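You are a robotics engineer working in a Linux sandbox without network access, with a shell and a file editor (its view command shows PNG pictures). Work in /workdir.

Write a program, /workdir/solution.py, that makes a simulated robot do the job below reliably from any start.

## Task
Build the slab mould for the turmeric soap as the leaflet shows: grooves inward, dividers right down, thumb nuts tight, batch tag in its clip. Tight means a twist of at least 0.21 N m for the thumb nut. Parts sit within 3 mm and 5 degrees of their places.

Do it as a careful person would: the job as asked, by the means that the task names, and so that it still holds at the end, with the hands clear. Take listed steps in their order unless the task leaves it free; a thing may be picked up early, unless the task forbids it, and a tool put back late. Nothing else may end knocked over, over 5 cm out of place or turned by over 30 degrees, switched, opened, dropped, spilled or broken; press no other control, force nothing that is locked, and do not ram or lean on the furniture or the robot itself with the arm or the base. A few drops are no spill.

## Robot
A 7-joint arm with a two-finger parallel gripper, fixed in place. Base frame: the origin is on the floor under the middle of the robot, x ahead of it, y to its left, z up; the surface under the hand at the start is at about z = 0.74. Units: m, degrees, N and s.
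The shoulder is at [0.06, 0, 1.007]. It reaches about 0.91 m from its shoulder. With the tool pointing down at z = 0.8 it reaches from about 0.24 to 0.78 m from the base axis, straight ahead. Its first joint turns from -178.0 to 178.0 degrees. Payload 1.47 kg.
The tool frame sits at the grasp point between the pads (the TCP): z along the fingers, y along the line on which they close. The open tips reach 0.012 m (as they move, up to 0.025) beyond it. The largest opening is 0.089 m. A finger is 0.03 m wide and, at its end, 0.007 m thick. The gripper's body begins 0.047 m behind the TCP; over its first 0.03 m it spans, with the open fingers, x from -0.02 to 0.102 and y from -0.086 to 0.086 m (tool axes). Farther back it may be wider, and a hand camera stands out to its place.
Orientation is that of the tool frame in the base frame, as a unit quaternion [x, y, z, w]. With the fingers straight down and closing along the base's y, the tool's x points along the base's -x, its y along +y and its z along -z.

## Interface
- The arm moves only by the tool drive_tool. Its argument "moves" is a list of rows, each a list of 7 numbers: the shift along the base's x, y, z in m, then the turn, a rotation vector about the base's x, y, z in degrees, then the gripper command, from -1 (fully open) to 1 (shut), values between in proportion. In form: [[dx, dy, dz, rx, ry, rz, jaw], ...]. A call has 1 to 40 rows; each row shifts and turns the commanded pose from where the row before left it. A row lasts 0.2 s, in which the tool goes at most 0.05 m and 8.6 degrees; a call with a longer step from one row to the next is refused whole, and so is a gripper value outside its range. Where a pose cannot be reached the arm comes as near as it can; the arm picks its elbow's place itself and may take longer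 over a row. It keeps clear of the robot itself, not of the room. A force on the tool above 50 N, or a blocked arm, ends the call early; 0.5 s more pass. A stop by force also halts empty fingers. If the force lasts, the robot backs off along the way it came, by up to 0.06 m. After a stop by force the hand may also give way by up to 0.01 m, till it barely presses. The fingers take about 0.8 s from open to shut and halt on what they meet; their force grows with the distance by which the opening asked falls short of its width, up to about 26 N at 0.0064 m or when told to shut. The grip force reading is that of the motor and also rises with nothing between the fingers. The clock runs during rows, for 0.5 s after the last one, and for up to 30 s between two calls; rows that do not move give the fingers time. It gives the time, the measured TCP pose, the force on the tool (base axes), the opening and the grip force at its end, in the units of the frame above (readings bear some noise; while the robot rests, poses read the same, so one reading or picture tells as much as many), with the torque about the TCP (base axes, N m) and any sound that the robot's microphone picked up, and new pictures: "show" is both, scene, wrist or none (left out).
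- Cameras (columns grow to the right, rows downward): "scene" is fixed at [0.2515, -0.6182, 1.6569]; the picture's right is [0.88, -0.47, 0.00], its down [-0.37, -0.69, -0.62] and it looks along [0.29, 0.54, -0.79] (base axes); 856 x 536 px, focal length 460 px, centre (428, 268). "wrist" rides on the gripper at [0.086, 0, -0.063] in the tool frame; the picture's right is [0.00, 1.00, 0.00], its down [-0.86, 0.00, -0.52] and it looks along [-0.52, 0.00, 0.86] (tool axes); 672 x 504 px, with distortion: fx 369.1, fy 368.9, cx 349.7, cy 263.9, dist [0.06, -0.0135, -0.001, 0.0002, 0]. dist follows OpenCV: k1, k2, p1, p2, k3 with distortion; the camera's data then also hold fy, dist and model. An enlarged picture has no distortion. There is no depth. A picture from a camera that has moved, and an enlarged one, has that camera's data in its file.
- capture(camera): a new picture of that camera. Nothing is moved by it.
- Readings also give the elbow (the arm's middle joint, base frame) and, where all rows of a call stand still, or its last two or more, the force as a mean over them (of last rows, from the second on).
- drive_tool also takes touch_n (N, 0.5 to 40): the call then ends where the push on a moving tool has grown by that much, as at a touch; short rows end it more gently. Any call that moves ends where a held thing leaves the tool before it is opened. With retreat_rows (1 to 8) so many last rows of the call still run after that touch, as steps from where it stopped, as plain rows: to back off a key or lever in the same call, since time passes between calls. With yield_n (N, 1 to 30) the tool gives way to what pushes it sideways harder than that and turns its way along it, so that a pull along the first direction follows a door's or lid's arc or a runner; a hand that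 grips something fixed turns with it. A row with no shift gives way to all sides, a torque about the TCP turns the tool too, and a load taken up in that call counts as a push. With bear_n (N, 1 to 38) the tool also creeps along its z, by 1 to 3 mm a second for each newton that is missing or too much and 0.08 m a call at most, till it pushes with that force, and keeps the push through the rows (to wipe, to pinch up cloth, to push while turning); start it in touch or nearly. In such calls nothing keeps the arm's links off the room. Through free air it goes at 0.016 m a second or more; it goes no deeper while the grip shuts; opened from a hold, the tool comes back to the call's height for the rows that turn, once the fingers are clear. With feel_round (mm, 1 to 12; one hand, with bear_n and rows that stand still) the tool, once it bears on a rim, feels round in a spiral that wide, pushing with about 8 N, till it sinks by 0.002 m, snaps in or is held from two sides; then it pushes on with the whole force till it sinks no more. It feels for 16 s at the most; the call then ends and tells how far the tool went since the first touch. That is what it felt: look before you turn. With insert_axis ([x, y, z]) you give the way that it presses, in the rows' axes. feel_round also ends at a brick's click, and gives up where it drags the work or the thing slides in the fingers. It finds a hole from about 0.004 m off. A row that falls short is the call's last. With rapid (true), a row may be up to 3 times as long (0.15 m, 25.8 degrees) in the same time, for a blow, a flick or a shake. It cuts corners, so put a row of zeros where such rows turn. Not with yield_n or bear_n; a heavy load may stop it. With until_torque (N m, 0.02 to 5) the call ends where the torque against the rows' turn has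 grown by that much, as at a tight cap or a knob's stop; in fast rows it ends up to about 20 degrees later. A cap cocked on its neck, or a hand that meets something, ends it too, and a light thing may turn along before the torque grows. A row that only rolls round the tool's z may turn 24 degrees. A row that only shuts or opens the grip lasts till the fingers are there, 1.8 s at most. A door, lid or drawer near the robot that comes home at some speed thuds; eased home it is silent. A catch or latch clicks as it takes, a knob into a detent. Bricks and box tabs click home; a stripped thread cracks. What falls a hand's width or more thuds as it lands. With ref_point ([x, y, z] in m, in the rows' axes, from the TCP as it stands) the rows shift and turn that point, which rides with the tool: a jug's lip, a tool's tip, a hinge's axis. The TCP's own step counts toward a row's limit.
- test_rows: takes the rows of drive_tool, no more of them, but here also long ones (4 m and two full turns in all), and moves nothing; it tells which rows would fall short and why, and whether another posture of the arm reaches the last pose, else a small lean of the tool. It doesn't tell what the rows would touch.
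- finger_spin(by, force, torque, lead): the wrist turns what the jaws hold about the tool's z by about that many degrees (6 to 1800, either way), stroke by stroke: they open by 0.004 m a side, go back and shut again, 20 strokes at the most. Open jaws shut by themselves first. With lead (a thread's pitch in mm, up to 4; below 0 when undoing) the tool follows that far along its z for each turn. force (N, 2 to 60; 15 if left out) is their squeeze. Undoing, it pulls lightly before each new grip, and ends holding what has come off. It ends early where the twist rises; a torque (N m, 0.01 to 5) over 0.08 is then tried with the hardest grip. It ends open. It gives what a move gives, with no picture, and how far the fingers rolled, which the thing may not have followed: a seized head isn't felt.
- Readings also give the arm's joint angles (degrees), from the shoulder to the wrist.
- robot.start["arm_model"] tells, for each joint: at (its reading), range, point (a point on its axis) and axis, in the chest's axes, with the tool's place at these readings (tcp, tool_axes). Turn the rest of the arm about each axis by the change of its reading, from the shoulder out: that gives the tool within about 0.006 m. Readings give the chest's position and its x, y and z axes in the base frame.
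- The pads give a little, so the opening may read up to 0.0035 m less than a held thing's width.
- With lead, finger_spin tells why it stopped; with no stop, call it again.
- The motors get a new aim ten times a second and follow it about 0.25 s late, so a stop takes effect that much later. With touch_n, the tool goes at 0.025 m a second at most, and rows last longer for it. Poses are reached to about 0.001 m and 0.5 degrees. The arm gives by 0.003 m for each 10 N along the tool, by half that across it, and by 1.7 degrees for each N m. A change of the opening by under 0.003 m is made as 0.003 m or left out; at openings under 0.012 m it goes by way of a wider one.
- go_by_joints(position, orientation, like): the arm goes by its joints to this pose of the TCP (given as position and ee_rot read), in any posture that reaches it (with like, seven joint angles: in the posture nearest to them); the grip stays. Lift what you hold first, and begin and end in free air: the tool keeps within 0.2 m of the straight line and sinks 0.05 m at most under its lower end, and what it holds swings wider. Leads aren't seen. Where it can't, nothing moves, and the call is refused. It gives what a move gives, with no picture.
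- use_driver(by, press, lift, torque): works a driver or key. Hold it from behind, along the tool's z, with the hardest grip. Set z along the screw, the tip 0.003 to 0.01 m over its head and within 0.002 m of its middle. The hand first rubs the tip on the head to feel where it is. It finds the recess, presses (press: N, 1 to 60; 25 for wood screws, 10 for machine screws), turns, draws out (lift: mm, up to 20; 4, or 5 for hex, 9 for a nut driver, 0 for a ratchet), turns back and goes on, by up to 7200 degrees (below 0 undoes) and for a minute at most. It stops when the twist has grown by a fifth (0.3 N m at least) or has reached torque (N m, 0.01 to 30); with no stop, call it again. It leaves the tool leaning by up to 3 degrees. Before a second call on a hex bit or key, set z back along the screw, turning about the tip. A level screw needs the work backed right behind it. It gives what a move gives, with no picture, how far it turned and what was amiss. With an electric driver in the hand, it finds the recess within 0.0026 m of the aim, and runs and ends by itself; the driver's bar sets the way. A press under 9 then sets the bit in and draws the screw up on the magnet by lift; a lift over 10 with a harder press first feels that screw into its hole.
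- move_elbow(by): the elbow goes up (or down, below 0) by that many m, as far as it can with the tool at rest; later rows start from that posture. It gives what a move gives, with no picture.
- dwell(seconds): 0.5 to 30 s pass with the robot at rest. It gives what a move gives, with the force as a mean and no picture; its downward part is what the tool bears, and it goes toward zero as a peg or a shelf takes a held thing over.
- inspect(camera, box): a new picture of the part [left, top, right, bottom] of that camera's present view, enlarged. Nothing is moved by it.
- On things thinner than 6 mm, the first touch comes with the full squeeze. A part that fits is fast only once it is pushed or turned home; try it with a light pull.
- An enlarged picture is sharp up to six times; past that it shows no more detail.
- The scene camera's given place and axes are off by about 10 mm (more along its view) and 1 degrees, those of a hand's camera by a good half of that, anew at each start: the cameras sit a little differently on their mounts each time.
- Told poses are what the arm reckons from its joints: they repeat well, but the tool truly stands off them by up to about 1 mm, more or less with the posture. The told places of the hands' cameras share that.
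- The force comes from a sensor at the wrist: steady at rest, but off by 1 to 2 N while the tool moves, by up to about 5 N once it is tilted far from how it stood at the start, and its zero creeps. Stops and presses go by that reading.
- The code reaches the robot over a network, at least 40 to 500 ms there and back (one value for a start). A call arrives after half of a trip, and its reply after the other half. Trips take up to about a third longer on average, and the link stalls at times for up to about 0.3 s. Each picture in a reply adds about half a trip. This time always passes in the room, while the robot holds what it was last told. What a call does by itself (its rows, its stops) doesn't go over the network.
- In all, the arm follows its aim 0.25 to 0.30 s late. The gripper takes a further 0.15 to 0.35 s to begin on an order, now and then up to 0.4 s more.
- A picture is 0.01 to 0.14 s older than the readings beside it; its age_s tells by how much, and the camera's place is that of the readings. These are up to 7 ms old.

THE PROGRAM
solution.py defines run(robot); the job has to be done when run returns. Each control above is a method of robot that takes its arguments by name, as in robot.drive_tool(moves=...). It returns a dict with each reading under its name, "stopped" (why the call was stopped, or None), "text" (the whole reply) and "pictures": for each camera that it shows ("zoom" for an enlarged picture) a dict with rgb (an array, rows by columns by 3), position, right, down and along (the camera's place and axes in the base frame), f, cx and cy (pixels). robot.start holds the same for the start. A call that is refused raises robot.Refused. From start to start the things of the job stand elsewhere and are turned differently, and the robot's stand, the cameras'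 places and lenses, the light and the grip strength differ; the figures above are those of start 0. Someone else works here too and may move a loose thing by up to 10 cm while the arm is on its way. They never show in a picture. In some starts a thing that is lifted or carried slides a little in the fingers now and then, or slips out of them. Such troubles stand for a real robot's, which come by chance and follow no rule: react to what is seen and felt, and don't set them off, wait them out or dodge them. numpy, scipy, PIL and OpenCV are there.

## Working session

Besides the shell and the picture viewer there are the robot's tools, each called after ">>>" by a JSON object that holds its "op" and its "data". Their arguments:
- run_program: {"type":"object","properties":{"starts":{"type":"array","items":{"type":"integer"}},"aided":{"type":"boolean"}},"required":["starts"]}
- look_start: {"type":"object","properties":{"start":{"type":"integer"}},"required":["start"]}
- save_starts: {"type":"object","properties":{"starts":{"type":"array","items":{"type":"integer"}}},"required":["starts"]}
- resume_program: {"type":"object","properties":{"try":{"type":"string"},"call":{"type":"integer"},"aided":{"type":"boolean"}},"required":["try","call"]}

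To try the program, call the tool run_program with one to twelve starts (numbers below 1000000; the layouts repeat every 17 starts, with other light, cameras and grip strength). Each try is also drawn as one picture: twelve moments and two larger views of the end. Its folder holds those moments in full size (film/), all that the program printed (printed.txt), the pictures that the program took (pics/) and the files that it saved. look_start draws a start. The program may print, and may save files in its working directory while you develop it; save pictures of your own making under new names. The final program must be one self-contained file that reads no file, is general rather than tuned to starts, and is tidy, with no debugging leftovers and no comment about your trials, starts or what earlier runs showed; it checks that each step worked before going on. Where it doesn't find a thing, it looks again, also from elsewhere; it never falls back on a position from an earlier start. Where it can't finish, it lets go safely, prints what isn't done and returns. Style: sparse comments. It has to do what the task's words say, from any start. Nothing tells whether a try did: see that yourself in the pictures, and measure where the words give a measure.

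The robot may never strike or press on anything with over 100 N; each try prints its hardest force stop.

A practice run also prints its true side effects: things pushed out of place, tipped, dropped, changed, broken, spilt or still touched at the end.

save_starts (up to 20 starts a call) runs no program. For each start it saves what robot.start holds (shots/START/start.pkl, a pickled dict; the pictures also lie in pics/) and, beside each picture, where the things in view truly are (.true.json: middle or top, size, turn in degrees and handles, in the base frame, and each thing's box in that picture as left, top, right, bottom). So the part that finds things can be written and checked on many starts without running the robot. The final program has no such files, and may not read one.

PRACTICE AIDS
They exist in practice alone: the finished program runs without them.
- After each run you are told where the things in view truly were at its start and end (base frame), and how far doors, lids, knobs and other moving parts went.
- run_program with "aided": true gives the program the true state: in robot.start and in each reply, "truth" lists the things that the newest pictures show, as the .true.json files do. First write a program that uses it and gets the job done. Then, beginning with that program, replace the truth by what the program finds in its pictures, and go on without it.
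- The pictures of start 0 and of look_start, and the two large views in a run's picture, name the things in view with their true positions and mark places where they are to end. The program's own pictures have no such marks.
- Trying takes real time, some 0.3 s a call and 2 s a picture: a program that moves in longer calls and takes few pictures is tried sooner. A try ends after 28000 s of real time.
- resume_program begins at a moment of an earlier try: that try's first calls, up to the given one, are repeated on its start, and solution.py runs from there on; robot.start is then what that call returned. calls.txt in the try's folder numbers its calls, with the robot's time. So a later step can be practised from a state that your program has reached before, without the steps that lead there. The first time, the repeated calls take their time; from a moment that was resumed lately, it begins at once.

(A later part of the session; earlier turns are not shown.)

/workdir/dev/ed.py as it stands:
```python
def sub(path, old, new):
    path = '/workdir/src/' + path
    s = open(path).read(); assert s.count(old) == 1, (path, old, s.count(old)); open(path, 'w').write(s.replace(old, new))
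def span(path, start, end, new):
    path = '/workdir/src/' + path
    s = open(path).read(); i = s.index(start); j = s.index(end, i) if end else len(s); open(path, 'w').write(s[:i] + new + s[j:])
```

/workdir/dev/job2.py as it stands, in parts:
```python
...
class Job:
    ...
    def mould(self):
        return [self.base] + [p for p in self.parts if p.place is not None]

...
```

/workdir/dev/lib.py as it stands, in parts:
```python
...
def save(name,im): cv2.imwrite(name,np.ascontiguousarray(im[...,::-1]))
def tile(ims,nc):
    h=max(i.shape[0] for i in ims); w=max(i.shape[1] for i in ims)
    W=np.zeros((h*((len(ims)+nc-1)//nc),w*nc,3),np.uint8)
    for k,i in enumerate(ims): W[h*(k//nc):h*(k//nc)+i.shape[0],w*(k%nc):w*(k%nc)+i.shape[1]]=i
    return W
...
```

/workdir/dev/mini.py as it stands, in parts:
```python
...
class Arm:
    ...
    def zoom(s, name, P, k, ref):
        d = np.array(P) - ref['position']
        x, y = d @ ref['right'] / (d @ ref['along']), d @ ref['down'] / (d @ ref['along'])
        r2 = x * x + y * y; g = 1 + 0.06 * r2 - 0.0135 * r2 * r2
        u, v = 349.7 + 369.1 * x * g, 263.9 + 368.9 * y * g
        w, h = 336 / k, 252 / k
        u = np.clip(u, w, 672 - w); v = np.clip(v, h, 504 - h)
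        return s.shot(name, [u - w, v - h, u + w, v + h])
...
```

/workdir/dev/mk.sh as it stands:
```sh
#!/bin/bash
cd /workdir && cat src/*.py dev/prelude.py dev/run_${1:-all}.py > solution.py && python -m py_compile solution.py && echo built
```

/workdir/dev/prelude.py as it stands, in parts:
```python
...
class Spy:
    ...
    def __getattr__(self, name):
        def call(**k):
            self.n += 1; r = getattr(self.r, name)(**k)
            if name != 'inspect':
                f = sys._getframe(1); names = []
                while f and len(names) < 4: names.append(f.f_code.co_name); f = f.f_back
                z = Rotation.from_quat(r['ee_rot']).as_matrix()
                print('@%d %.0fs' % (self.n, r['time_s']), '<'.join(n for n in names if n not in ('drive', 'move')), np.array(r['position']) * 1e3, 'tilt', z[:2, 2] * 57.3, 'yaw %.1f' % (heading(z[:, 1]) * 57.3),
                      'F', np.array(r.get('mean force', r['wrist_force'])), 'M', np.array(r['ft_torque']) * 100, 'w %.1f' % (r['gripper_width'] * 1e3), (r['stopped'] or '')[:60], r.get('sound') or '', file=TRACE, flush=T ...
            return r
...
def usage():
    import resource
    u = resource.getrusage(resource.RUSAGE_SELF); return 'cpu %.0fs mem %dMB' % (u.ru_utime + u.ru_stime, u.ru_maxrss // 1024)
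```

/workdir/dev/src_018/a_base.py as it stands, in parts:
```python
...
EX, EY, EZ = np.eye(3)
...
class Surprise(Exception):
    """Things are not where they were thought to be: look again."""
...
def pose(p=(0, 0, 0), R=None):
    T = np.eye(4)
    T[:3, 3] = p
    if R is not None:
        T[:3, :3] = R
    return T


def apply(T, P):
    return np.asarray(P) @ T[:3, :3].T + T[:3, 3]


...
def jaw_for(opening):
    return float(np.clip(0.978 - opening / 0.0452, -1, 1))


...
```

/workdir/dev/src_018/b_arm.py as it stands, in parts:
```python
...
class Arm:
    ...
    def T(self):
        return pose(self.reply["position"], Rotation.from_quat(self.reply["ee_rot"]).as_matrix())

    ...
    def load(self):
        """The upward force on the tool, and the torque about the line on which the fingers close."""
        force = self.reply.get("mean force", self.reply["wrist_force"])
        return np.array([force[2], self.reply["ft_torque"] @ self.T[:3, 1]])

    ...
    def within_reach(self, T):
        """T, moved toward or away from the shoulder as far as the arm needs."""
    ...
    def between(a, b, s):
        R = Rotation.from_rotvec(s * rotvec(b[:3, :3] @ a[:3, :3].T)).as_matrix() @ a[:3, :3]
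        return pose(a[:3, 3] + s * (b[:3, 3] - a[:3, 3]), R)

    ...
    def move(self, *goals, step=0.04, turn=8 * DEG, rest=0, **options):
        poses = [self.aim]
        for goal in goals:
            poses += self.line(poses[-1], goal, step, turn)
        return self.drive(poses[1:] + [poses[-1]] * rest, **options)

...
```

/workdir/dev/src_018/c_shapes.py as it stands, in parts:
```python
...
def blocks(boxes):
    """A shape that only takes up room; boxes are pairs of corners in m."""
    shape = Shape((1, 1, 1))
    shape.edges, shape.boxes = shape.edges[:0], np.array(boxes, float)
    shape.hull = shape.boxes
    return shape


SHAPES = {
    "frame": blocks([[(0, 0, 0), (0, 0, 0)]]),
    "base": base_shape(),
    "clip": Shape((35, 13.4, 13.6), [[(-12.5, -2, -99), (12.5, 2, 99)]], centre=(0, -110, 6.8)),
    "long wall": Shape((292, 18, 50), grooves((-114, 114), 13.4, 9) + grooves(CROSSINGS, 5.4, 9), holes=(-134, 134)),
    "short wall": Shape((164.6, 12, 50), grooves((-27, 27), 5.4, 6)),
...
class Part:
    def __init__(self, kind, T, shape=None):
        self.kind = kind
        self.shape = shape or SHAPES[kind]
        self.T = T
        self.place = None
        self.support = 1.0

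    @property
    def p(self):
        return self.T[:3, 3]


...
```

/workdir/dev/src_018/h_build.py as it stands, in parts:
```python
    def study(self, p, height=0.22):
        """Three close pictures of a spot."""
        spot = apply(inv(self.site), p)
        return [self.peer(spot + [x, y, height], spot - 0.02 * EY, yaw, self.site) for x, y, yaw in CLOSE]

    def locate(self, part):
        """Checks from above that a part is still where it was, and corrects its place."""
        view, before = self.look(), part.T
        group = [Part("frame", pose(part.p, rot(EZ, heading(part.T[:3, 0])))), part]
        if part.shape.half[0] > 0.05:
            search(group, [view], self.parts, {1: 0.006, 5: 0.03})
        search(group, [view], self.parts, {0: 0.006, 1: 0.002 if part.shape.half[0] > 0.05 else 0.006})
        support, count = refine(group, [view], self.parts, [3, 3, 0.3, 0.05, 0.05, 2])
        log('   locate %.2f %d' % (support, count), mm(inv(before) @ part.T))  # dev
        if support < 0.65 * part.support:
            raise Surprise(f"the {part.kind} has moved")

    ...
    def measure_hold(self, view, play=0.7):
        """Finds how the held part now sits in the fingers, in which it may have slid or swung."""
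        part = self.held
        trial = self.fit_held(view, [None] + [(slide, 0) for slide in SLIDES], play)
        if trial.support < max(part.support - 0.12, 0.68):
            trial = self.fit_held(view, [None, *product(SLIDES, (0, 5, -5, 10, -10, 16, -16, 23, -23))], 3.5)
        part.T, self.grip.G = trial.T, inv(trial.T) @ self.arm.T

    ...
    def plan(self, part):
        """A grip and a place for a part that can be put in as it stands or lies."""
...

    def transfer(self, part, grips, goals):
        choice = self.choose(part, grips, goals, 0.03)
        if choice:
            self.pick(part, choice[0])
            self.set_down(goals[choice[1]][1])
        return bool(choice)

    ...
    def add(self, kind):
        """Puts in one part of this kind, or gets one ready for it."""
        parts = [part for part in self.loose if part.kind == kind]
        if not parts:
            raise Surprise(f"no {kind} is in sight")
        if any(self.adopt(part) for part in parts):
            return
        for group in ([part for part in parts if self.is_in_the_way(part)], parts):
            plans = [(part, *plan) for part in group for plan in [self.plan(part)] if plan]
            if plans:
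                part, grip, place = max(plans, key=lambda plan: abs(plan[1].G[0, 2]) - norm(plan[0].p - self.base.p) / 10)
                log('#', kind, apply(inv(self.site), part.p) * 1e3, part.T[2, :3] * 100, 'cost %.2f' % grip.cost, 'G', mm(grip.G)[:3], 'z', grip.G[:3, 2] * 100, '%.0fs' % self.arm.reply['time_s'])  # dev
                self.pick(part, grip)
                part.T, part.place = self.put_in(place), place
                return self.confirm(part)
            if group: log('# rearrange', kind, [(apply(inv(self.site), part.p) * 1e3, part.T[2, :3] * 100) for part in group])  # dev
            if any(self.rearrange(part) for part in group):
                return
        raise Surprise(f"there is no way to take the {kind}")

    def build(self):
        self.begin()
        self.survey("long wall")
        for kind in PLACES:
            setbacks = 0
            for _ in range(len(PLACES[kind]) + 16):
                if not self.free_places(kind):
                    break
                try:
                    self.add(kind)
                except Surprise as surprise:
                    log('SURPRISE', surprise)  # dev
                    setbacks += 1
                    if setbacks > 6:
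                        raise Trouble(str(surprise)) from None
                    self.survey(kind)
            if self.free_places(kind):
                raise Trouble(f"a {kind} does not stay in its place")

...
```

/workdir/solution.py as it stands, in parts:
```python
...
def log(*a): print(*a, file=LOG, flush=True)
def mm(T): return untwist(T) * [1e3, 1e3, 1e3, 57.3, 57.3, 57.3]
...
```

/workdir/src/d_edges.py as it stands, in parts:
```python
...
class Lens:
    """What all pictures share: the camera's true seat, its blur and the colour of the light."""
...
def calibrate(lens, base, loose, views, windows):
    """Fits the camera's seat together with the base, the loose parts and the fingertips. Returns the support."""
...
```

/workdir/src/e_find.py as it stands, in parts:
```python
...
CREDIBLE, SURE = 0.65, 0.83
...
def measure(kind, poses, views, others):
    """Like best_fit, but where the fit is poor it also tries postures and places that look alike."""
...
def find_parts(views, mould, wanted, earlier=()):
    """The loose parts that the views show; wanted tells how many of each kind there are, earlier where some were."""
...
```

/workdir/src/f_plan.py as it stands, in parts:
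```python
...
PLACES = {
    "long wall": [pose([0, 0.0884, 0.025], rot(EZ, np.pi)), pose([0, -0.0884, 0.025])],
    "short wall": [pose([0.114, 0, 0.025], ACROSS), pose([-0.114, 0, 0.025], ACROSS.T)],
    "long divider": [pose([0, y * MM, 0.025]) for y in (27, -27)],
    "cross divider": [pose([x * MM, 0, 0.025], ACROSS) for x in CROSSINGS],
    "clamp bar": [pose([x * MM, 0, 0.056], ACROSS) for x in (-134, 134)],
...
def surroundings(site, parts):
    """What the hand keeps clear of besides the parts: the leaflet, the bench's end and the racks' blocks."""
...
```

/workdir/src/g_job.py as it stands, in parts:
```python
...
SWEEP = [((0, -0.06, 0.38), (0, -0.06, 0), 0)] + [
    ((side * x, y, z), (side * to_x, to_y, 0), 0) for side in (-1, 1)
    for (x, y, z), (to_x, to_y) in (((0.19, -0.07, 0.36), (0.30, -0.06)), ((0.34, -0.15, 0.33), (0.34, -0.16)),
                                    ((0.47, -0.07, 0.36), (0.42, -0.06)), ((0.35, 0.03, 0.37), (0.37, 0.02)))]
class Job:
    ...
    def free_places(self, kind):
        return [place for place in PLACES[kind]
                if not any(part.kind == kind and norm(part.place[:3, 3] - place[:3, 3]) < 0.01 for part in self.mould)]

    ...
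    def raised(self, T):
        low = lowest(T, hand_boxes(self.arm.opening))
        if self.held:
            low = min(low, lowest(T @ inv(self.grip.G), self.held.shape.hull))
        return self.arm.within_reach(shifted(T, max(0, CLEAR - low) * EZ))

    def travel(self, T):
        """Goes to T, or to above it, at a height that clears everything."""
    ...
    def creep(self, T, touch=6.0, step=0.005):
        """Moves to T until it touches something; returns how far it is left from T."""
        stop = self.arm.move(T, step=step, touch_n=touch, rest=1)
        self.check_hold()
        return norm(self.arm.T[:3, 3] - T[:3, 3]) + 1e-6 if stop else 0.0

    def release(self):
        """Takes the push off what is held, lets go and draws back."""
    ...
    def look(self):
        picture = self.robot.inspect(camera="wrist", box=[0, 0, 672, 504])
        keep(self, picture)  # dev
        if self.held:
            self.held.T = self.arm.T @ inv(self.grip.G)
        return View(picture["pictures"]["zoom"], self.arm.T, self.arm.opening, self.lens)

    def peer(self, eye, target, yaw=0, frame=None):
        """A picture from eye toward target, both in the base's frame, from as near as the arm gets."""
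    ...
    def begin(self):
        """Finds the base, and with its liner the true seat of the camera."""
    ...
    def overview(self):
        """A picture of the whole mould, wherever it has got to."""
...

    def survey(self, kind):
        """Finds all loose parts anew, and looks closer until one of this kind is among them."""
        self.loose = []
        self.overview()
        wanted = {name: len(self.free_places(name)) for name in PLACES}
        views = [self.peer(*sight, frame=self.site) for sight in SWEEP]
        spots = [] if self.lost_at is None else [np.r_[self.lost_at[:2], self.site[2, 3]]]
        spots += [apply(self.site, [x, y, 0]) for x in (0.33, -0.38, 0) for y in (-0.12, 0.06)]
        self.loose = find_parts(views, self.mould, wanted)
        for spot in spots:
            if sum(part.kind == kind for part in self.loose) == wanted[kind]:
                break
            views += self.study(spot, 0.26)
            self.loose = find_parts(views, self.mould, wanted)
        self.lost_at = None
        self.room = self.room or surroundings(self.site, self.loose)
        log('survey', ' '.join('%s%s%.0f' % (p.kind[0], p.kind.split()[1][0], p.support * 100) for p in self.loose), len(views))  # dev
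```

```bash
cd /workdir && cat > /tmp/e.py <<'E'
import sys; sys.path.insert(0,'/workdir/dev')
from ed import *
span('g_job.py','    def survey(',None,'''    def survey(self, kind, first=()):
        """Finds all loose parts anew, and looks closer until those of this kind are among them.

        With the first views of the base, the camera's seat is fitted once more to all that is found.
        """
        earlier, self.loose = self.loose, []
        wanted = {name: len(self.free_places(name)) for name in PLACES}
        views = [self.overview()] + [self.peer(*sight, frame=self.site) for sight in SWEEP]
        if first:
            earlier = find_parts(views, self.mould, wanted)
            calibrate(self.lens, self.base, earlier, first + views, (2.5, 1.5, 1.5, 1, 1))
            self.mould[1].T = self.base.T
        spots = [] if self.lost_at is None else [np.r_[self.lost_at[:2], self.site[2, 3]]]
        spots += [apply(self.site, [x, y, 0]) for x in (0.33, -0.38, 0) for y in (-0.12, 0.06)]
        self.loose = find_parts(views, self.mould, wanted, earlier)
        for spot in spots:
            if sum(part.kind == kind for part in self.loose) == wanted[kind]:
                break
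            views += self.study(spot, 0.26)
            self.loose = find_parts(views, self.mould, wanted, self.loose)
        self.lost_at = None
        self.room = self.room or surroundings(self.site, self.loose)
        log('survey', ' '.join('%s%s%.0f' % (p.kind[0], p.kind.split()[1][0], p.support * 100) for p in self.loose), len(views), 'seat', mm(self.lens.seat), usage())  # dev
''')
sub('h_build.py','''    def locate(self, part):''','''    def examine(self, kind, T):
        """Measures a loose part that is at about T from close by, and lists it."""
        part = measure(kind, [T], self.study(T[:3, 3]), self.parts)
        log('   examined %.2f' % part.support, mm(inv(T) @ part.T), part.T[2, :3] * 100)  # dev
        if part.support < CREDIBLE:
            self.lost_at = T[:3, 3]
            raise Surprise(f"the {kind} is not where it was thought to be")
        part.examined = True
        self.loose.append(part)

    def locate(self, part):''')
span('h_build.py','        part = self.held\n        self.release()\n        part = best_fit','    def transfer','''        kind = self.held.kind
        self.release()
        self.examine(kind, T)

''')
sub('c_shapes.py','''        self.support = 1.0
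''','''        self.support, self.examined = 1.0, False
''')
sub('h_build.py','''        parts = [part for part in self.loose if part.kind == kind]
        if not parts:''','''        for part in [part for part in self.loose if part.kind == kind and not part.examined]:
            if part.support < SURE or part.T[2, 2] < 0.98:
                self.loose.remove(part)
                self.examine(kind, part.T)
        parts = [part for part in self.loose if part.kind == kind]
        if not parts:''')
sub('h_build.py','''        self.begin()
        self.survey("long wall")''','''        self.survey("long wall", self.begin())''')
E
python /tmp/e.py; sed -n 76,93p runs/018_start113/log.txt | cut -c1-200; ls runs/018_start113 runs/018_start118; grep -n "long wall\|gripped\|left at\|shelves" runs/018_start118/log.txt runs/017_start4/log.txt | cut -c1-200| head -40; head -3 runs/018_start113/calls.txt
```

```text
# rearrange long wall [(array([-505.9,   51.8,   -9.9]), array([   0.4, -100. ,    0.8]))]
   shelves 8
   [24 locate 178s]
   locate 0.91 166 [-6.2 -0.4 -0.2 -0.  -0.1  0. ]
      stop: stopped in row 5: the force on the tool changed by as much as was asked; the commanded pos
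   gripped 49.9 short 6.4
   [25 pick 188s]
   in hand [99.  93.2 92.3 92.3] 0.99 [ 0.1  0.4  0.2  0.  -0.   0.1]
      stop: stopped in row 12: the force on the tool changed by as much as was asked; the commanded po
   [26 study 216s]
   [27 study 222s]
   [28 study 226s]
   left at 0.70 [-2.2  0.2  0.1  0.8 -0.1 -0.4]
# long wall [-54.7 -22.2  32.4] [ 24.9 -96.8   0.9] cost 0.65 G [ 0.   0.  31.8] z [   0.   -0. -100.] 226s
   [29 locate 229s]
   locate 0.72 200 [-3.3 -0.6 -0.2  0.  -0.   0. ]
   gripped 0.0 short 0.0
SURPRISE the fingers missed the long wall
runs/018_start113:
calls.txt
film
film.png
log.txt
pics
printed.txt
shots.pkl
solution.py

runs/018_start118:
calls.txt
film
film.png
log.txt
pics
printed.txt
solution.py
runs/018_start118/log.txt:29:    guess long wall [540.1 447.6 773. ] 0.92
runs/018_start118/log.txt:30:    guess long wall [557. 541. 768.] 0.48
runs/018_start118/log.txt:31:    guess long wall [ 543.5 -380.   772.5] 0.46
runs/018_start118/log.txt:32:    guess long wall [ 542.8 -334.3  772.5] 0.46
runs/018_start118/log.txt:42:    fallen? long wall [559.4 558.5 749.4] [0. 1. 0.] 0.92
runs/018_start118/log.txt:44:# long wall [-399.    13.    11.8] [  0.   -0.2 100. ] cost 0.00 G [-0.  -0.  13.8] z [   0.    0. -100.] 92s
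runs/018_start118/log.txt:47:   gripped 18.1 short 0.0
runs/018_start118/log.txt:68:# rearrange long wall [(array([-509.2,   36.2,  -12.1]), array([  0.1, 100. ,   0.9]))]
runs/018_start118/log.txt:69:   shelves 8
runs/018_start118/log.txt:73:   gripped 50.0 short 4.2
runs/018_start118/log.txt:80:   left at 0.94 [-0.2  0.2  0.1 -0.3  0.   0. ]
runs/018_start118/log.txt:81:# long wall [-55.5 -20.1  33.6] [-24.1  97.    0.7] cost 0.65 G [-0.  -0.  31.8] z [   0.    0. -100.] 210s
runs/018_start118/log.txt:84:   gripped 0.0 short 0.0
runs/018_start118/log.txt:85:SURPRISE the fingers missed the long wall
runs/018_start118/log.txt:105:    guess long wall [ 562.  -378.1  768.4] 0.48
runs/018_start118/log.txt:106:    guess long wall [ 540.1 -334.4  772.8] 0.45
runs/018_start118/log.txt:127:    guess long wall [ 563.  -379.3  765.1] 0.44
runs/018_start118/log.txt:128:    guess long wall [ 542.8 -334.2  772.4] 0.42
runs/018_start118/log.txt:149:    guess long wall [ 543.1 -380.2  772.5] 0.41
runs/018_start118/log.txt:150:    guess long wall [ 543.9 -334.3  772.6] 0.44
runs/018_start118/log.txt:171:    guess long wall [ 543.1 -380.2  772.5] 0.41
runs/018_start118/log.txt:172:    guess long wall [ 543.9 -334.3  772.6] 0.44
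runs/018_start118/log.txt:192:    guess long wall [ 543.1 -380.2  772.5] 0.41
runs/018_start118/log.txt:193:    guess long wall [ 543.9 -334.3  772.6] 0.44
runs/018_start118/log.txt:213:    guess long wall [ 543.  -380.2  772.4] 0.41
runs/018_start118/log.txt:214:    guess long wall [ 544.4 -335.4  772.4] 0.41
runs/018_start118/log.txt:220:    fallen? long wall [439.2  41.8 771.5] [-0.   0.2  1. ] 0.29
runs/018_start118/log.txt:235:    guess long wall [ 543.  -380.2  772.5] 0.41
runs/018_start118/log.txt:236:    guess long wall [ 542.7 -334.2  772.4] 0.45
runs/018_start118/log.txt:242:    fallen? long wall [429.7  32.2 767.6] [-0.1 -0.2  1. ] 0.25
runs/018_start118/log.txt:246:SURPRISE no long wall is in sight
runs/018_start118/log.txt:266:    guess long wall [ 561.5 -376.7  769. ] 0.48
runs/018_start118/log.txt:267:    guess long wall [ 542.7 -334.3  772.3] 0.45
runs/018_start118/log.txt:288:    guess long wall [ 563.8 -377.   768.5] 0.43
runs/018_start118/log.txt:289:    guess long wall [ 544.5 -334.6  772.5] 0.41
runs/018_start118/log.txt:310:    guess long wall [ 543.1 -380.1  772.6] 0.4
runs/018_start118/log.txt:311:    guess long wall [ 543.4 -334.3  772.5] 0.43
runs/018_start118/log.txt:332:    guess long wall [ 543.1 -380.1  772.6] 0.4
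runs/018_start118/log.txt:333:    guess long wall [ 542.8 -334.3  772.3] 0.44
runs/017_start4/log.txt:29:    guess long wall [596.1 507.5 767.2] 0.4
1 1.5 s drive_tool
2 5.7 s drive_tool
3 6.8 s move_elbow
```

```bash
cd /workdir && mkdir -p dev/state && cat >> dev/prelude.py <<'E'
def save_state(job, name='state'):
    P = lambda p: (p.kind, p.T, p.place, p.support, p.examined, None if p.kind in SHAPES else p.shape.boxes)
    a = job.arm
    pickle.dump(dict(lens=vars(job.lens), site=job.site, mould=[P(p) for p in job.mould], loose=[P(p) for p in job.loose], room=[P(p) for p in job.room],
                     arm={k: v for k, v in vars(a).items() if k not in ('robot', 'reply')}), open(name + '.pkl', 'wb'))
    log('STATE', name, 'call', job.robot.n)
def load_state(robot, path):
    s = pickle.load(open(path, 'rb')); job = Job.__new__(Job); job.robot = Spy(robot); job.lens = Lens(); vars(job.lens).update(s['lens'])
    job.arm = Arm.__new__(Arm); vars(job.arm).update(s['arm']); job.arm.robot = job.robot; job.arm.reply = robot.start
    def P(k, T, pl, sup, ex, boxes):
        p = Part(k, T, None if boxes is None else blocks(boxes)); p.place, p.support, p.examined = pl, sup, ex; return p
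    job.mould, job.loose, job.room = ([P(*x) for x in s[k]] for k in ('mould', 'loose', 'room'))
    job.base, job.site = job.mould[0], s['site']; job.held = job.grip = job.taken_at = job.lost_at = None
    return job
def spy_on(job, name, p, tag=''):
    """a zoomed scene picture round p, and the truth of the named thing nearest to p"""
    c = SCENE[0] = SCENE[0] or job.robot.capture(camera='scene')['pictures']['scene']
    d = np.array([c['right'], c['down'], c['along']]) @ (np.array(p) - c['position']); u, v = d[:2] / d[2] * c['f'] + [c['cx'], c['cy']]
    r = job.robot.inspect(camera='scene', box=[int(u - 80), int(v - 55), int(u + 80), int(v + 55)])
    t = [t for t in r.get('truth') or [] if name in t['name']]
    t = t and min(t, key=lambda t: norm(np.array(t['centre']) - p))
    log('   TRUTH', tag, t and (np.array(t['centre']) * 1e3, t['yaw'], t.get('tilt', 0)), 'F', np.array(job.arm.reply['wrist_force']), 'w %.1f' % (job.arm.opening * 1e3))
SCENE = [None]
E
cat > dev/run_lever.py <<'E'
def run(robot):
    job = Job(Spy(robot)); arm = job.arm
    try:
        job.survey("long wall", job.begin())
        job.add("long wall"); save_state(job, 'one')
        job.add("long wall"); save_state(job, 'shelved')
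        part = [p for p in job.loose if p.kind == 'long wall'][0]
        grip, place = job.plan(part)
        log('grip', mm(grip.G), grip.opening, [mm(inv(grip.G) @ G) for G in grip.path])
        arm.jaw = jaw_for(grip.opening)
        job.travel(part.T @ grip.path[0] @ pose(-0.02 * EZ)); job.locate(part)
        path = [part.T @ G for G in grip.path]
        near = arm.within_reach(path[0] @ pose(-0.04 * EZ)); arm.move(job.raised(near))
        job.creep(near, step=0.02); job.creep(path[0], step=0.01)
        spy_on(job, 'long mould', part.p, 'at'); job.look()
        for s in (0.33, 0.66, 1):
            job.creep(arm.between(path[0], path[1], s), touch=10, step=0.003); spy_on(job, 'long mould', part.p, s); job.look()
        for w in (0.046, 0.038, 0.03, 0.022, 0):
            arm.grip(w); spy_on(job, 'long mould', part.p, w); job.look()
        log('DONE', usage())
    except Exception:
        log(traceback.format_exc().strip())
E
dev/mk.sh lever
```

```text
built
```

>>> {"op": "run_program", "data": {"starts": [118,113], "aided": true}}

```text
start 118: the program ran to its end; ended at 206 s after 115 calls; force stops 0; side effects: none; picture: runs/019_start118/film.png
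truly, at the start (base frame, m): mould base middle [0.541, 0.048, 0.786], turned -88.0 degrees; short mould wall middle [0.606, -0.331, 0.773], turned 1.0 degrees; long divider middle [0.536, 0.403, 0.773], turned -5.0 degrees; clamp bar middle [0.528, 0.322, 0.754], turned -95.0 degrees; long mould wall middle [0.56, 0.558, 0.749], turned 175.0 degrees; long mould wall middle [0.54, 0.447, 0.773], turned 175.0 degrees; long divider middle [0.532, 0.365, 0.773], turned -5.0 degrees; clamp bar middle [0.524, 0.274, 0.754], turned -95.0 degrees; short mould wall middle [0.606, -0.377, 0.773], turned 1.0 degrees; cross divider middle [0.604, -0.164, 0.773], turned 1.0 degrees; cross divider middle [0.604, -0.205, 0.773], turned 1.0 degrees; cross divider middle [0.605, -0.246, 0.773], turned 1.0 degrees; batch tag middle [0.441, -0.378, 0.789], turned 1.0 degrees; cross divider middle [0.605, -0.287, 0.773], turned 1.0 degrees; thumb nut middle [0.469, -0.165, 0.756], turned -89.0 degrees; thumb nut middle [0.369, -0.189, 0.748], turned -54.0 degrees
truly, at the end (base frame, m): mould base middle [0.541, 0.048, 0.786], turned -88.0 degrees; short mould wall middle [0.606, -0.331, 0.773], turned 1.0 degrees; long divider middle [0.536, 0.403, 0.773], turned -5.0 degrees; clamp bar middle [0.528, 0.322, 0.754], turned -95.0 degrees; long mould wall middle [0.558, 0.556, 0.749], turned 174.0 degrees; long mould wall middle [0.629, 0.052, 0.785], turned 92.0 degrees; long divider middle [0.532, 0.365, 0.773], turned -5.0 degrees; clamp bar middle [0.524, 0.274, 0.754], turned -95.0 degrees; short mould wall middle [0.606, -0.377, 0.773], turned 1.0 degrees; cross divider middle [0.604, -0.164, 0.773], turned 1.0 degrees; cross divider middle [0.604, -0.205, 0.773], turned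 1.0 degrees; cross divider middle [0.605, -0.246, 0.773], turned 1.0 degrees; batch tag middle [0.441, -0.378, 0.789], turned 1.0 degrees; cross divider middle [0.605, -0.287, 0.773], turned 1.0 degrees; thumb nut middle [0.469, -0.165, 0.756], turned -89.0 degrees; thumb nut middle [0.369, -0.189, 0.748], turned -54.0 degrees

start 113: the program ran to its end; ended at 226 s after 124 calls; force stops 0; side effects: none; picture: runs/019_start113/film.png
truly, at the start (base frame, m): mould base middle [0.583, 0.11, 0.786], turned -88.0 degrees; short mould wall middle [0.661, -0.284, 0.773], turned -1.0 degrees; long divider middle [0.592, 0.459, 0.773], turned 0.0 degrees; clamp bar middle [0.593, 0.377, 0.754], turned -90.0 degrees; long mould wall middle [0.616, 0.617, 0.749], turned 1.0 degrees; long mould wall middle [0.592, 0.503, 0.773], turned -180.0 degrees; long divider middle [0.592, 0.421, 0.773], turned 0.0 degrees; clamp bar middle [0.593, 0.329, 0.754], turned -90.0 degrees; short mould wall middle [0.66, -0.33, 0.773], turned -1.0 degrees; cross divider middle [0.665, -0.117, 0.773], turned -1.0 degrees; cross divider middle [0.664, -0.158, 0.773], turned -1.0 degrees; cross divider middle [0.663, -0.199, 0.773], turned -1.0 degrees; batch tag middle [0.495, -0.326, 0.789], turned -1.0 degrees; cross divider middle [0.662, -0.24, 0.773], turned -1.0 degrees; thumb nut middle [0.53, -0.114, 0.756], turned -91.0 degrees; thumb nut middle [0.416, -0.132, 0.748], turned -158.0 degrees
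truly, at the end (base frame, m): mould base middle [0.583, 0.11, 0.786], turned -88.0 degrees; short mould wall middle [0.661, -0.284, 0.773], turned -1.0 degrees; long divider middle [0.592, 0.459, 0.773], turned 0.0 degrees; clamp bar middle [0.593, 0.377, 0.754], turned -90.0 degrees; long mould wall middle [0.497, 0.613, 0.749], turned 1.0 degrees; long mould wall middle [0.672, 0.112, 0.785], turned 92.0 degrees; long divider middle [0.592, 0.421, 0.773], turned 0.0 degrees; clamp bar middle [0.593, 0.329, 0.754], turned -90.0 degrees; short mould wall middle [0.66, -0.33, 0.773], turned -1.0 degrees; cross divider middle [0.665, -0.117, 0.773], turned -1.0 degrees; cross divider middle [0.664, -0.158, 0.773], turned -1.0 degrees; cross divider middle [0.663, -0.199, 0.773], turned -1.0 degrees; batch tag middle [0.495, -0.326, 0.789], turned -1.0 degrees; cross divider middle [0.662, -0.24, 0.773], turned -1.0 degrees; thumb nut middle [0.53, -0.114, 0.756], turned -91.0 degrees; thumb nut middle [0.416, -0.132, 0.748], turned -158.0 degrees
```

```bash
cd /workdir && for s in 118 113; do sed -n '/^survey/p;/STATE one/,$p' runs/019_start$s/log.txt | cut -c1-200; done
```

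```text
survey bt95 lw95 tn94 lw94 sw94 sw93 cd93 tn93 cd93 cb93 cb93 ld93 cd92 ld92 cd91 tn91 tn90 10 seat [ 1.7  3.5 -3.7  0.1  0.5 -0.2] cpu 35s mem 190MB
STATE one call 105
# rearrange long wall [(array([-508.9,   34.7,  -13.1]), array([  0.2, 100. ,   0.4]))]
   shelves 8
   [27 locate 193s]
   locate 0.98 324 [-0.  -0.1 -0.2  0.   0.  -0. ]
      stop: stopped in row 5: the force on the tool changed by as much as was asked; the commanded pos
   gripped 50.0 short 4.1
   [28 pick 203s]
   in hand [94.1] 0.94 [-0.4 -0.2  0.1  0.  -0.  -0.1]
      stop: stopped in row 5: the held thing left the tool; the commanded pose is now the measured one
   DROPPED [547.2 513.  903.3]
Traceback (most recent call last):
  File "solution.py", line 1887, in run
    job.add("long wall"); save_state(job, 'shelved')
    ~~~~~~~^^^^^^^^^^^^^
  File "solution.py", line 1799, in add
    if any(self.rearrange(part) for part in group):
       ~~~^^^^^^^^^^^^^^^^^^^^^^^^^^^^^^^^^^^^^^^^
  File "solution.py", line 1799, in <genexpr>
    if any(self.rearrange(part) for part in group):
           ~~~~~~~~~~~~~~^^^^^^
  File "solution.py", line 1515, in rearrange
    return self.shelve(part) or self.pull(part)
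           ~~~~~~~~~~~^^^^^^
  File "solution.py", line 1485, in shelve
    return self.transfer(part, flat_grips(part), goals)
           ~~~~~~~~~~~~~^^^^^^^^^^^^^^^^^^^^^^^^^^^^^^^
  File "solution.py", line 1468, in transfer
    self.set_down(goals[choice[1]][1])
    ~~~~~~~~~~~~~^^^^^^^^^^^^^^^^^^^^^
  File "solution.py", line 1453, in set_down
    self.travel(shifted(goal @ self.grip.G, 0.03 * EZ))
    ~~~~~~~~~~~^^^^^^^^^^^^^^^^^^^^^^^^^^^^^^^^^^^^^^^^
  File "solution.py", line 1156, in travel
    self.check_hold()
    ~~~~~~~~~~~~~~~^^
  File "solution.py", line 1171, in check_hold
    raise Surprise("the part slipped out")
<run_path>.Surprise: the part slipped out
survey lw91 sw91 lw91 cd89 cd89 cd88 cd88 sw87 tn87 ld87 cb86 ld86 bt86 tn85 tn85 cb84 tn83 10 seat [-1.9  0.4 -6.6 -0.3 -0.5 -0. ] cpu 87s mem 190MB
STATE one call 102
# rearrange long wall [(array([-506.1,   53.1,   -9.7]), array([  -0. , -100. ,    1.6]))]
   shelves 8
   [27 locate 192s]
   locate 0.97 190 [-0.2 -0.4  0.2 -0.  -0.  -0. ]
      stop: stopped in row 6: the force on the tool changed by as much as was asked; the commanded pos
   gripped 49.9 short 5.3
   [28 pick 202s]
   in hand [98.7] 0.99 [-0.   0.2  0.1  0.   0.  -0.1]
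   [29 study 216s]
   [30 study 222s]
   [31 study 226s]
   examined 0.92 [ 1.   0.5 -0.8 -0.2  0.1 -0.1] [   0.1 -100.     0.3]
STATE shelved call 124
Traceback (most recent call last):
  File "solution.py", line 1889, in run
    grip, place = job.plan(part)
    ^^^^^^^^^^^
TypeError: cannot unpack non-iterable NoneType object
```

```bash
cd /workdir && ls runs/019_start113 && cp runs/019_start113/shelved.pkl dev/state/113_pulled.pkl && cp runs/019_start118/one.pkl dev/state/118_one.pkl && cat > dev/run_lever.py <<'E'
def run(robot):
    job = load_state(robot, '/workdir/dev/state/113_pulled.pkl'); arm = job.arm
    try:
        for _ in range(3):
            part = [p for p in job.loose if p.kind == 'long wall'][0]
            if job.plan(part): break
            job.add("long wall"); save_state(job, 'shelved')
        grip, place = job.plan(part)
        log('grip', mm(grip.G), grip.opening, [mm(inv(grip.G) @ G) for G in grip.path])
        arm.jaw = jaw_for(grip.opening)
        job.travel(part.T @ grip.path[0] @ pose(-0.02 * EZ)); job.locate(part)
        path = [part.T @ G for G in grip.path]
        near = arm.within_reach(path[0] @ pose(-0.04 * EZ)); arm.move(job.raised(near))
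        job.creep(near, step=0.02); job.creep(path[0], step=0.01)
        spy_on(job, 'long mould', part.p, 'at'); job.look()
        for s in (0.33, 0.66, 1):
            job.creep(arm.between(path[0], path[1], s), touch=10, step=0.003); spy_on(job, 'long mould', part.p, s); job.look()
        for w in (0.046, 0.038, 0.03, 0.022, 0):
            arm.grip(w); spy_on(job, 'long mould', part.p, w); job.look()
        log('DONE', usage())
    except Exception:
        log(traceback.format_exc().strip())
E
dev/mk.sh lever
```

```text
calls.txt
film
film.png
log.txt
one.pkl
pics
printed.txt
shelved.pkl
shots.pkl
solution.py
trace.txt
built
```

>>> {"op": "resume_program", "data": {"try": "019_start113", "call": 124, "aided": true}}

```text
start 113: the program ran to its end; ended at 286 s after 31 calls; force stops 0; side effects: none; picture: runs/020_start113/film.png
truly, at the start (base frame, m): mould base middle [0.583, 0.11, 0.786], turned -88.0 degrees; short mould wall middle [0.661, -0.284, 0.773], turned -1.0 degrees; long divider middle [0.592, 0.459, 0.773], turned 0.0 degrees; clamp bar middle [0.593, 0.377, 0.754], turned -90.0 degrees; long mould wall middle [0.616, 0.617, 0.749], turned 1.0 degrees; long mould wall middle [0.592, 0.503, 0.773], turned -180.0 degrees; long divider middle [0.592, 0.421, 0.773], turned 0.0 degrees; clamp bar middle [0.593, 0.329, 0.754], turned -90.0 degrees; short mould wall middle [0.66, -0.33, 0.773], turned -1.0 degrees; cross divider middle [0.665, -0.117, 0.773], turned -1.0 degrees; cross divider middle [0.664, -0.158, 0.773], turned -1.0 degrees; cross divider middle [0.663, -0.199, 0.773], turned -1.0 degrees; batch tag middle [0.495, -0.326, 0.789], turned -1.0 degrees; cross divider middle [0.662, -0.24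, 0.773], turned -1.0 degrees; thumb nut middle [0.53, -0.114, 0.756], turned -91.0 degrees; thumb nut middle [0.416, -0.132, 0.748], turned -158.0 degrees
truly, at the end (base frame, m): mould base middle [0.583, 0.11, 0.786], turned -88.0 degrees; short mould wall middle [0.661, -0.284, 0.773], turned -1.0 degrees; long divider middle [0.593, 0.459, 0.773], turned 0.0 degrees; clamp bar middle [0.593, 0.377, 0.754], turned -90.0 degrees; long mould wall middle [0.569, 0.166, 0.795], turned 2.0 degrees; long mould wall middle [0.672, 0.112, 0.785], turned 92.0 degrees; long divider middle [0.593, 0.421, 0.773], turned 0.0 degrees; clamp bar middle [0.593, 0.329, 0.754], turned -90.0 degrees; short mould wall middle [0.66, -0.33, 0.773], turned -1.0 degrees; cross divider middle [0.665, -0.117, 0.773], turned -1.0 degrees; cross divider middle [0.664, -0.158, 0.773], turned -1.0 degrees; cross divider middle [0.663, -0.199, 0.773], turned -1.0 degrees; batch tag middle [0.495, -0.326, 0.789], turned -1.0 degrees; cross divider middle [0.662, -0.24, 0.773], turned -1.0 degrees; thumb nut middle [0.53, -0.114, 0.756], turned -91.0 degrees; thumb nut middle [0.416, -0.132, 0.748], turned -158.0 degrees
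```

```bash
cd /workdir && cut -c1-200 runs/020_start113/trace.txt | tail -42; ls runs/020_start113/pics | tail -20
```

```text
@7 238s grip<pick<transfer [487.9 613.6 779.9] tilt [19.3  0.2] yaw -88.7 F [ 1.  -0.1  0.8] M [ 1. 21.  4.] w 49.9  
   gripped 49.9 short 7.4
   [1 pick 238s]
   in hand [99.  93.1 92.2 92.3] 0.99 [-0.  -0.1 -0.3 -0.  -0.  -0.2]
@9 240s creep<pick [488.1 613.8 810.1] tilt [19.3  0.4] yaw -88.5 F [ 1.   0.1 -1.6] M [ 0. 17.  0.] w 49.9  
@10 245s travel<set_down [552.2 164.6 937.7] tilt [31.7  0.5] yaw -88.2 F [ 1.2 -0.4 -0.6] M [ 5. 24.  2.] w 49.9  
@11 249s creep<set_down [552.4 165.1 848. ] tilt [31.7  0.5] yaw -88.1 F [ 1.4 -0.3 -0.7] M [ 6. 27.  4.] w 49.9  
@12 252s creep<set_down [552.8 165.2 823.1] tilt [31.8  0.6] yaw -88.0 F [ 0.6 -0.6  0. ] M [ 9. 18.  4.] w 49.9 stopped in row 11: the force on the tool changed by as much  
      stop: stopped in row 11: the force on the tool changed by as much as was asked; the commanded po
@13 253s release<leave [552.  165.2 822.8] tilt [31.7  0.6] yaw -88.0 F [ 1.  -0.3  0.2] M [ 8. 20.  5.] w 49.9  
@14 255s grip<release<leave [551.9 165.2 822.8] tilt [31.7  0.6] yaw -88.1 F [ 1.1 -0.3  0.9] M [ 8. 24.  4.] w 58.5  
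@15 257s withdraw<release [522.5 164.  868.2] tilt [31.7  0.6] yaw -88.1 F [ 1.3 -0.4  1. ] M [ 7. 22.  3.] w 58.5  
@16 261s travel<peer [508.8 177.2 931.8] tilt [20.3  5.8] yaw -34.5 F [0.8 0.  0.4] M [ 1. 14.  1.] w 5.1  
@17 262s elbow_up<travel<peer<study [509.8 177.2 931.8] tilt [20.3  5.8] yaw -34.5 F [1.  0.  0.9] M [ 1. 18.  2.] w 5.1  
@18 263s rest<peer<study [509.8 177.3 932.2] tilt [20.3  5.8] yaw -34.5 F [1.  0.  0.9] M [ 0. 20.  2.] w 5.1  
   [2 study 263s]
@20 268s travel<peer [510.6 147.2 931.9] tilt [20.7 -4.7] yaw -141.3 F [ 0.9 -0.3  1. ] M [ 7. 19.  1.] w 5.1  
@21 269s rest<peer<study [510.6 147.2 931.8] tilt [20.7 -4.7] yaw -141.3 F [ 0.8 -0.3  1. ] M [ 9. 16.  2.] w 5.1  
   [3 study 269s]
@23 272s travel<peer [529.5 163.7 926.7] tilt [17.7  0.3] yaw -87.9 F [ 0.6 -0.3  0.7] M [7. 9. 3.] w 5.1  
@24 273s rest<peer<study [529.5 163.6 926.8] tilt [17.8  0.5] yaw -87.8 F [ 0.5 -0.4  0.6] M [9. 8. 3.] w 5.1  
   [4 study 273s]
   examined 0.91 [ 7.3  0.8  1.1  0.7 -0.2 -0.3] [ 24.9 -96.8   0.7]
STATE shelved call 25
grip [  0.    0.   25.8 180.    0.    0. ] 0.06228119756124256 [array([ 0. , 11.1, 20.5, 46. ,  0. ,  0. ]), array([ 0. , 33.8, 22. , 46. ,  0. ,  0. ])]
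@26 279s travel<run [562.2 184.1 892.5] tilt [ 11.7 -39. ] yaw -101.7 F [ 0.4 -1.2  2.1] M [39.  8.  0.] w 62.8  
   [5 locate 279s]
   locate 0.94 206 [ 0.9  0.1 -0.3  0.   0.   0. ]
@28 280s run<<module> [559.5 196.9 907.9] tilt [ 11.8 -38.9] yaw -101.5 F [ 0.5 -0.8  1.7] M [28. 10. -3.] w 62.4  
@29 283s creep<run [559.  197.8 834.2] tilt [ 11.7 -39. ] yaw -101.5 F [ 0.6 -1.2  1.9] M [34. 11. -3.] w 62.4  
@30 286s creep<run [567.4 170.4 806. ] tilt [ 11.7 -39. ] yaw -101.4 F [ 0.5 -1.   2. ] M [34.  9. -1.] w 62.4  
Traceback (most recent call last):
  File "solution.py", line 1896, in run
    spy_on(job, 'long mould', part.p, 'at'); job.look()
    ~~~~~~^^^^^^^^^^^^^^^^^^^^^^^^^^^^^^^^^
  File "solution.py", line 1875, in spy_on
    c = SCENE[0] = SCENE[0] or job.robot.capture(camera='scene')['pictures']['scene']
                               ~~~~~~~~~~~~~~~~~^^^^^^^^^^^^^^^^
  File "solution.py", line 1843, in call
    z = Rotation.from_quat(r['ee_rot']).as_matrix()
                           ~^^^^^^^^^^
KeyError: 'ee_rot'
149_zoom.json
149_zoom.png
152_zoom.json
152_zoom.png
158_zoom.json
158_zoom.png
171_zoom.json
171_zoom.png
175_zoom.json
175_zoom.png
178_zoom.json
178_zoom.png
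180_zoom.json
180_zoom.png
185_scene.json
185_scene.png
```

```bash
cd /workdir && sed -i "s/if name != 'inspect':/if name not in ('inspect', 'capture'):/" dev/prelude.py && tail -9 runs/020_start113/calls.txt && head -2 runs/020_start113/calls.txt; cp runs/020_start113/shelved.pkl dev/state/113_shelved.pkl; sed -i 's/113_pulled/113_shelved/' dev/run_lever.py; dev/mk.sh lever
```

```text
147 271.8 s drive_tool
148 272.8 s drive_tool
149 272.8 s inspect
150 278.8 s drive_tool
151 278.8 s inspect
152 279.7 s drive_tool
153 283.4 s drive_tool
154 285.8 s drive_tool
155 285.9 s capture
1 1.5 s drive_tool
2 5.7 s drive_tool
built
```

>>> {"op": "resume_program", "data": {"try": "020_start113", "call": 148, "aided": true}}

```text
start 113: the program ran to its end; ended at 298 s after 32 calls; force stops 0; side effects: none; picture: runs/021_start113/film.png
truly, at the start (base frame, m): mould base middle [0.583, 0.11, 0.786], turned -88.0 degrees; short mould wall middle [0.661, -0.284, 0.773], turned -1.0 degrees; long divider middle [0.592, 0.459, 0.773], turned 0.0 degrees; clamp bar middle [0.593, 0.377, 0.754], turned -90.0 degrees; long mould wall middle [0.616, 0.617, 0.749], turned 1.0 degrees; long mould wall middle [0.592, 0.503, 0.773], turned -180.0 degrees; long divider middle [0.592, 0.421, 0.773], turned 0.0 degrees; clamp bar middle [0.593, 0.329, 0.754], turned -90.0 degrees; short mould wall middle [0.66, -0.33, 0.773], turned -1.0 degrees; cross divider middle [0.665, -0.117, 0.773], turned -1.0 degrees; cross divider middle [0.664, -0.158, 0.773], turned -1.0 degrees; cross divider middle [0.663, -0.199, 0.773], turned -1.0 degrees; batch tag middle [0.495, -0.326, 0.789], turned -1.0 degrees; cross divider middle [0.662, -0.24, 0.773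], turned -1.0 degrees; thumb nut middle [0.53, -0.114, 0.756], turned -91.0 degrees; thumb nut middle [0.416, -0.132, 0.748], turned -158.0 degrees
truly, at the end (base frame, m): mould base middle [0.583, 0.11, 0.786], turned -88.0 degrees; short mould wall middle [0.661, -0.284, 0.773], turned -1.0 degrees; long divider middle [0.593, 0.459, 0.773], turned 0.0 degrees; clamp bar middle [0.593, 0.377, 0.754], turned -90.0 degrees; long mould wall middle [0.555, 0.13, 0.792], turned -15.0 degrees; long mould wall middle [0.672, 0.112, 0.785], turned 92.0 degrees; long divider middle [0.593, 0.421, 0.773], turned 0.0 degrees; clamp bar middle [0.593, 0.329, 0.754], turned -90.0 degrees; short mould wall middle [0.66, -0.33, 0.773], turned -1.0 degrees; cross divider middle [0.665, -0.117, 0.773], turned -1.0 degrees; cross divider middle [0.664, -0.158, 0.773], turned -1.0 degrees; cross divider middle [0.663, -0.199, 0.773], turned -1.0 degrees; batch tag middle [0.495, -0.326, 0.789], turned -1.0 degrees; cross divider middle [0.662, -0.24, 0.773], turned -1.0 degrees; thumb nut middle [0.53, -0.114, 0.756], turned -91.0 degrees; thumb nut middle [0.416, -0.132, 0.748], turned -158.0 degrees
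```

```bash
cd /workdir && grep -v "^   \[" runs/021_start113/trace.txt | cut -c1-170; python - <<'E'
import cv2,glob,sys
sys.path.insert(0,'dev')
from lib import *
fs=sorted(glob.glob('runs/021_start113/pics/*zoom.png'))[-16:]
ims=[cv2.resize(cv2.imread(f)[...,::-1],(420,300)) for f in fs]
save('/tmp/m.png',tile(ims[0::2][:4]+ims[1::2][:4]+ims[0::2][4:]+ims[1::2][4:],4))
E
```

```text
grip [  0.    0.   25.8 180.    0.    0. ] 0.06228119756124256 [array([ 0. , 11.1, 20.5, 46. ,  0. ,  0. ]), array([ 0. , 33.8, 22. , 46. ,  0. ,  0. ])]
@1 276s travel<run [562.  184.3 892.2] tilt [ 11.7 -39.2] yaw -101.5 F [ 0.4 -1.5  2. ] M [33.  7.  2.] w 62.4  
   locate 0.95 202 [ 0.3  0.  -0.2  0.  -0.  -0. ]
@3 277s run<<module> [558.5 197.2 907.2] tilt [ 11.5 -39.2] yaw -101.5 F [ 0.6 -1.1  1.6] M [29.  9. -3.] w 62.4  
@4 281s creep<run [558.6 197.6 834. ] tilt [ 11.7 -39.2] yaw -101.5 F [ 0.6 -1.3  2.2] M [37. 12. -2.] w 62.4  
@5 284s creep<run [566.5 169.9 806. ] tilt [ 11.7 -39.2] yaw -101.5 F [ 0.3 -1.3  2.1] M [37.  9.  1.] w 62.4  
   TRUTH at (array([569., 166., 795.]), 2.0, 90) F [ 0.3 -1.3  2.1] w 62.4
@9 285s creep<run [564.8 169.9 813.2] tilt [ 11.7 -39.2] yaw -101.5 F [ 0.5 -1.   1.4] M [35. 10.  0.] w 62.8  
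   TRUTH 0.33 (array([567., 163., 795.]), 2.0, 90) F [ 0.5 -1.   1.4] w 62.8
@12 287s creep<run [562.7 169.5 820.4] tilt [ 11.7 -39.2] yaw -101.5 F [ 0.8 -1.1  1.3] M [35. 14. -4.] w 62.8  
   TRUTH 0.66 (array([564., 156., 795.]), 2.0, 90) F [ 0.8 -1.1  1.3] w 62.8
@15 288s creep<run [561.4 168.2 828.3] tilt [ 11.7 -39.2] yaw -101.5 F [ 0.7 -1.4  1.8] M [36. 12. -3.] w 62.8  
   TRUTH 1 (array([562., 152., 794.]), 2.0, 90) F [ 0.7 -1.4  1.8] w 62.8
@18 290s grip<run<<module> [561.3 168.3 828.2] tilt [ 11.7 -39.1] yaw -101.4 F [ 0.8 -0.7  1.9] M [38. 12. -5.] w 46.8  
   TRUTH 0.046 (array([560., 145., 794.]), -3.0, 89) F [ 0.9 -0.4  2. ] w 46.8
@21 292s grip<run<<module> [561.3 168.5 828.2] tilt [ 11.6 -39.1] yaw -101.4 F [ 0.8 -0.4  1.9] M [37. 10. -4.] w 38.6  
   TRUTH 0.038 (array([559., 142., 793.]), -6.0, 88) F [ 0.8 -0.4  1.8] w 38.6
@24 294s grip<run<<module> [561.1 169.4 828.6] tilt [ 11.7 -39.1] yaw -101.4 F [0.9 0.1 2.5] M [39. 10. -3.] w 31.2  
   TRUTH 0.03 (array([558., 139., 793.]), -8.0, 88) F [1.  0.5 2.9] w 31.2
@27 295s grip<run<<module> [560.8 168.4 827.7] tilt [ 11.7 -39.1] yaw -101.4 F [1.1 0.1 2.4] M [31. 15. -8.] w 21.8  
   TRUTH 0.022 (array([556., 134., 793.]), -12.0, 87) F [ 1.  -0.6  2. ] w 21.8
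@30 297s grip<run<<module> [560.8 168.4 827.6] tilt [ 11.7 -39.1] yaw -101.4 F [ 0.8 -0.8  1.9] M [33. 11. -3.] w 0.0  
   TRUTH 0 (array([555., 130., 792.]), -15.0, 86) F [ 0.6 -1.1  1.9] w 0.0
DONE cpu 1s mem 95MB
```

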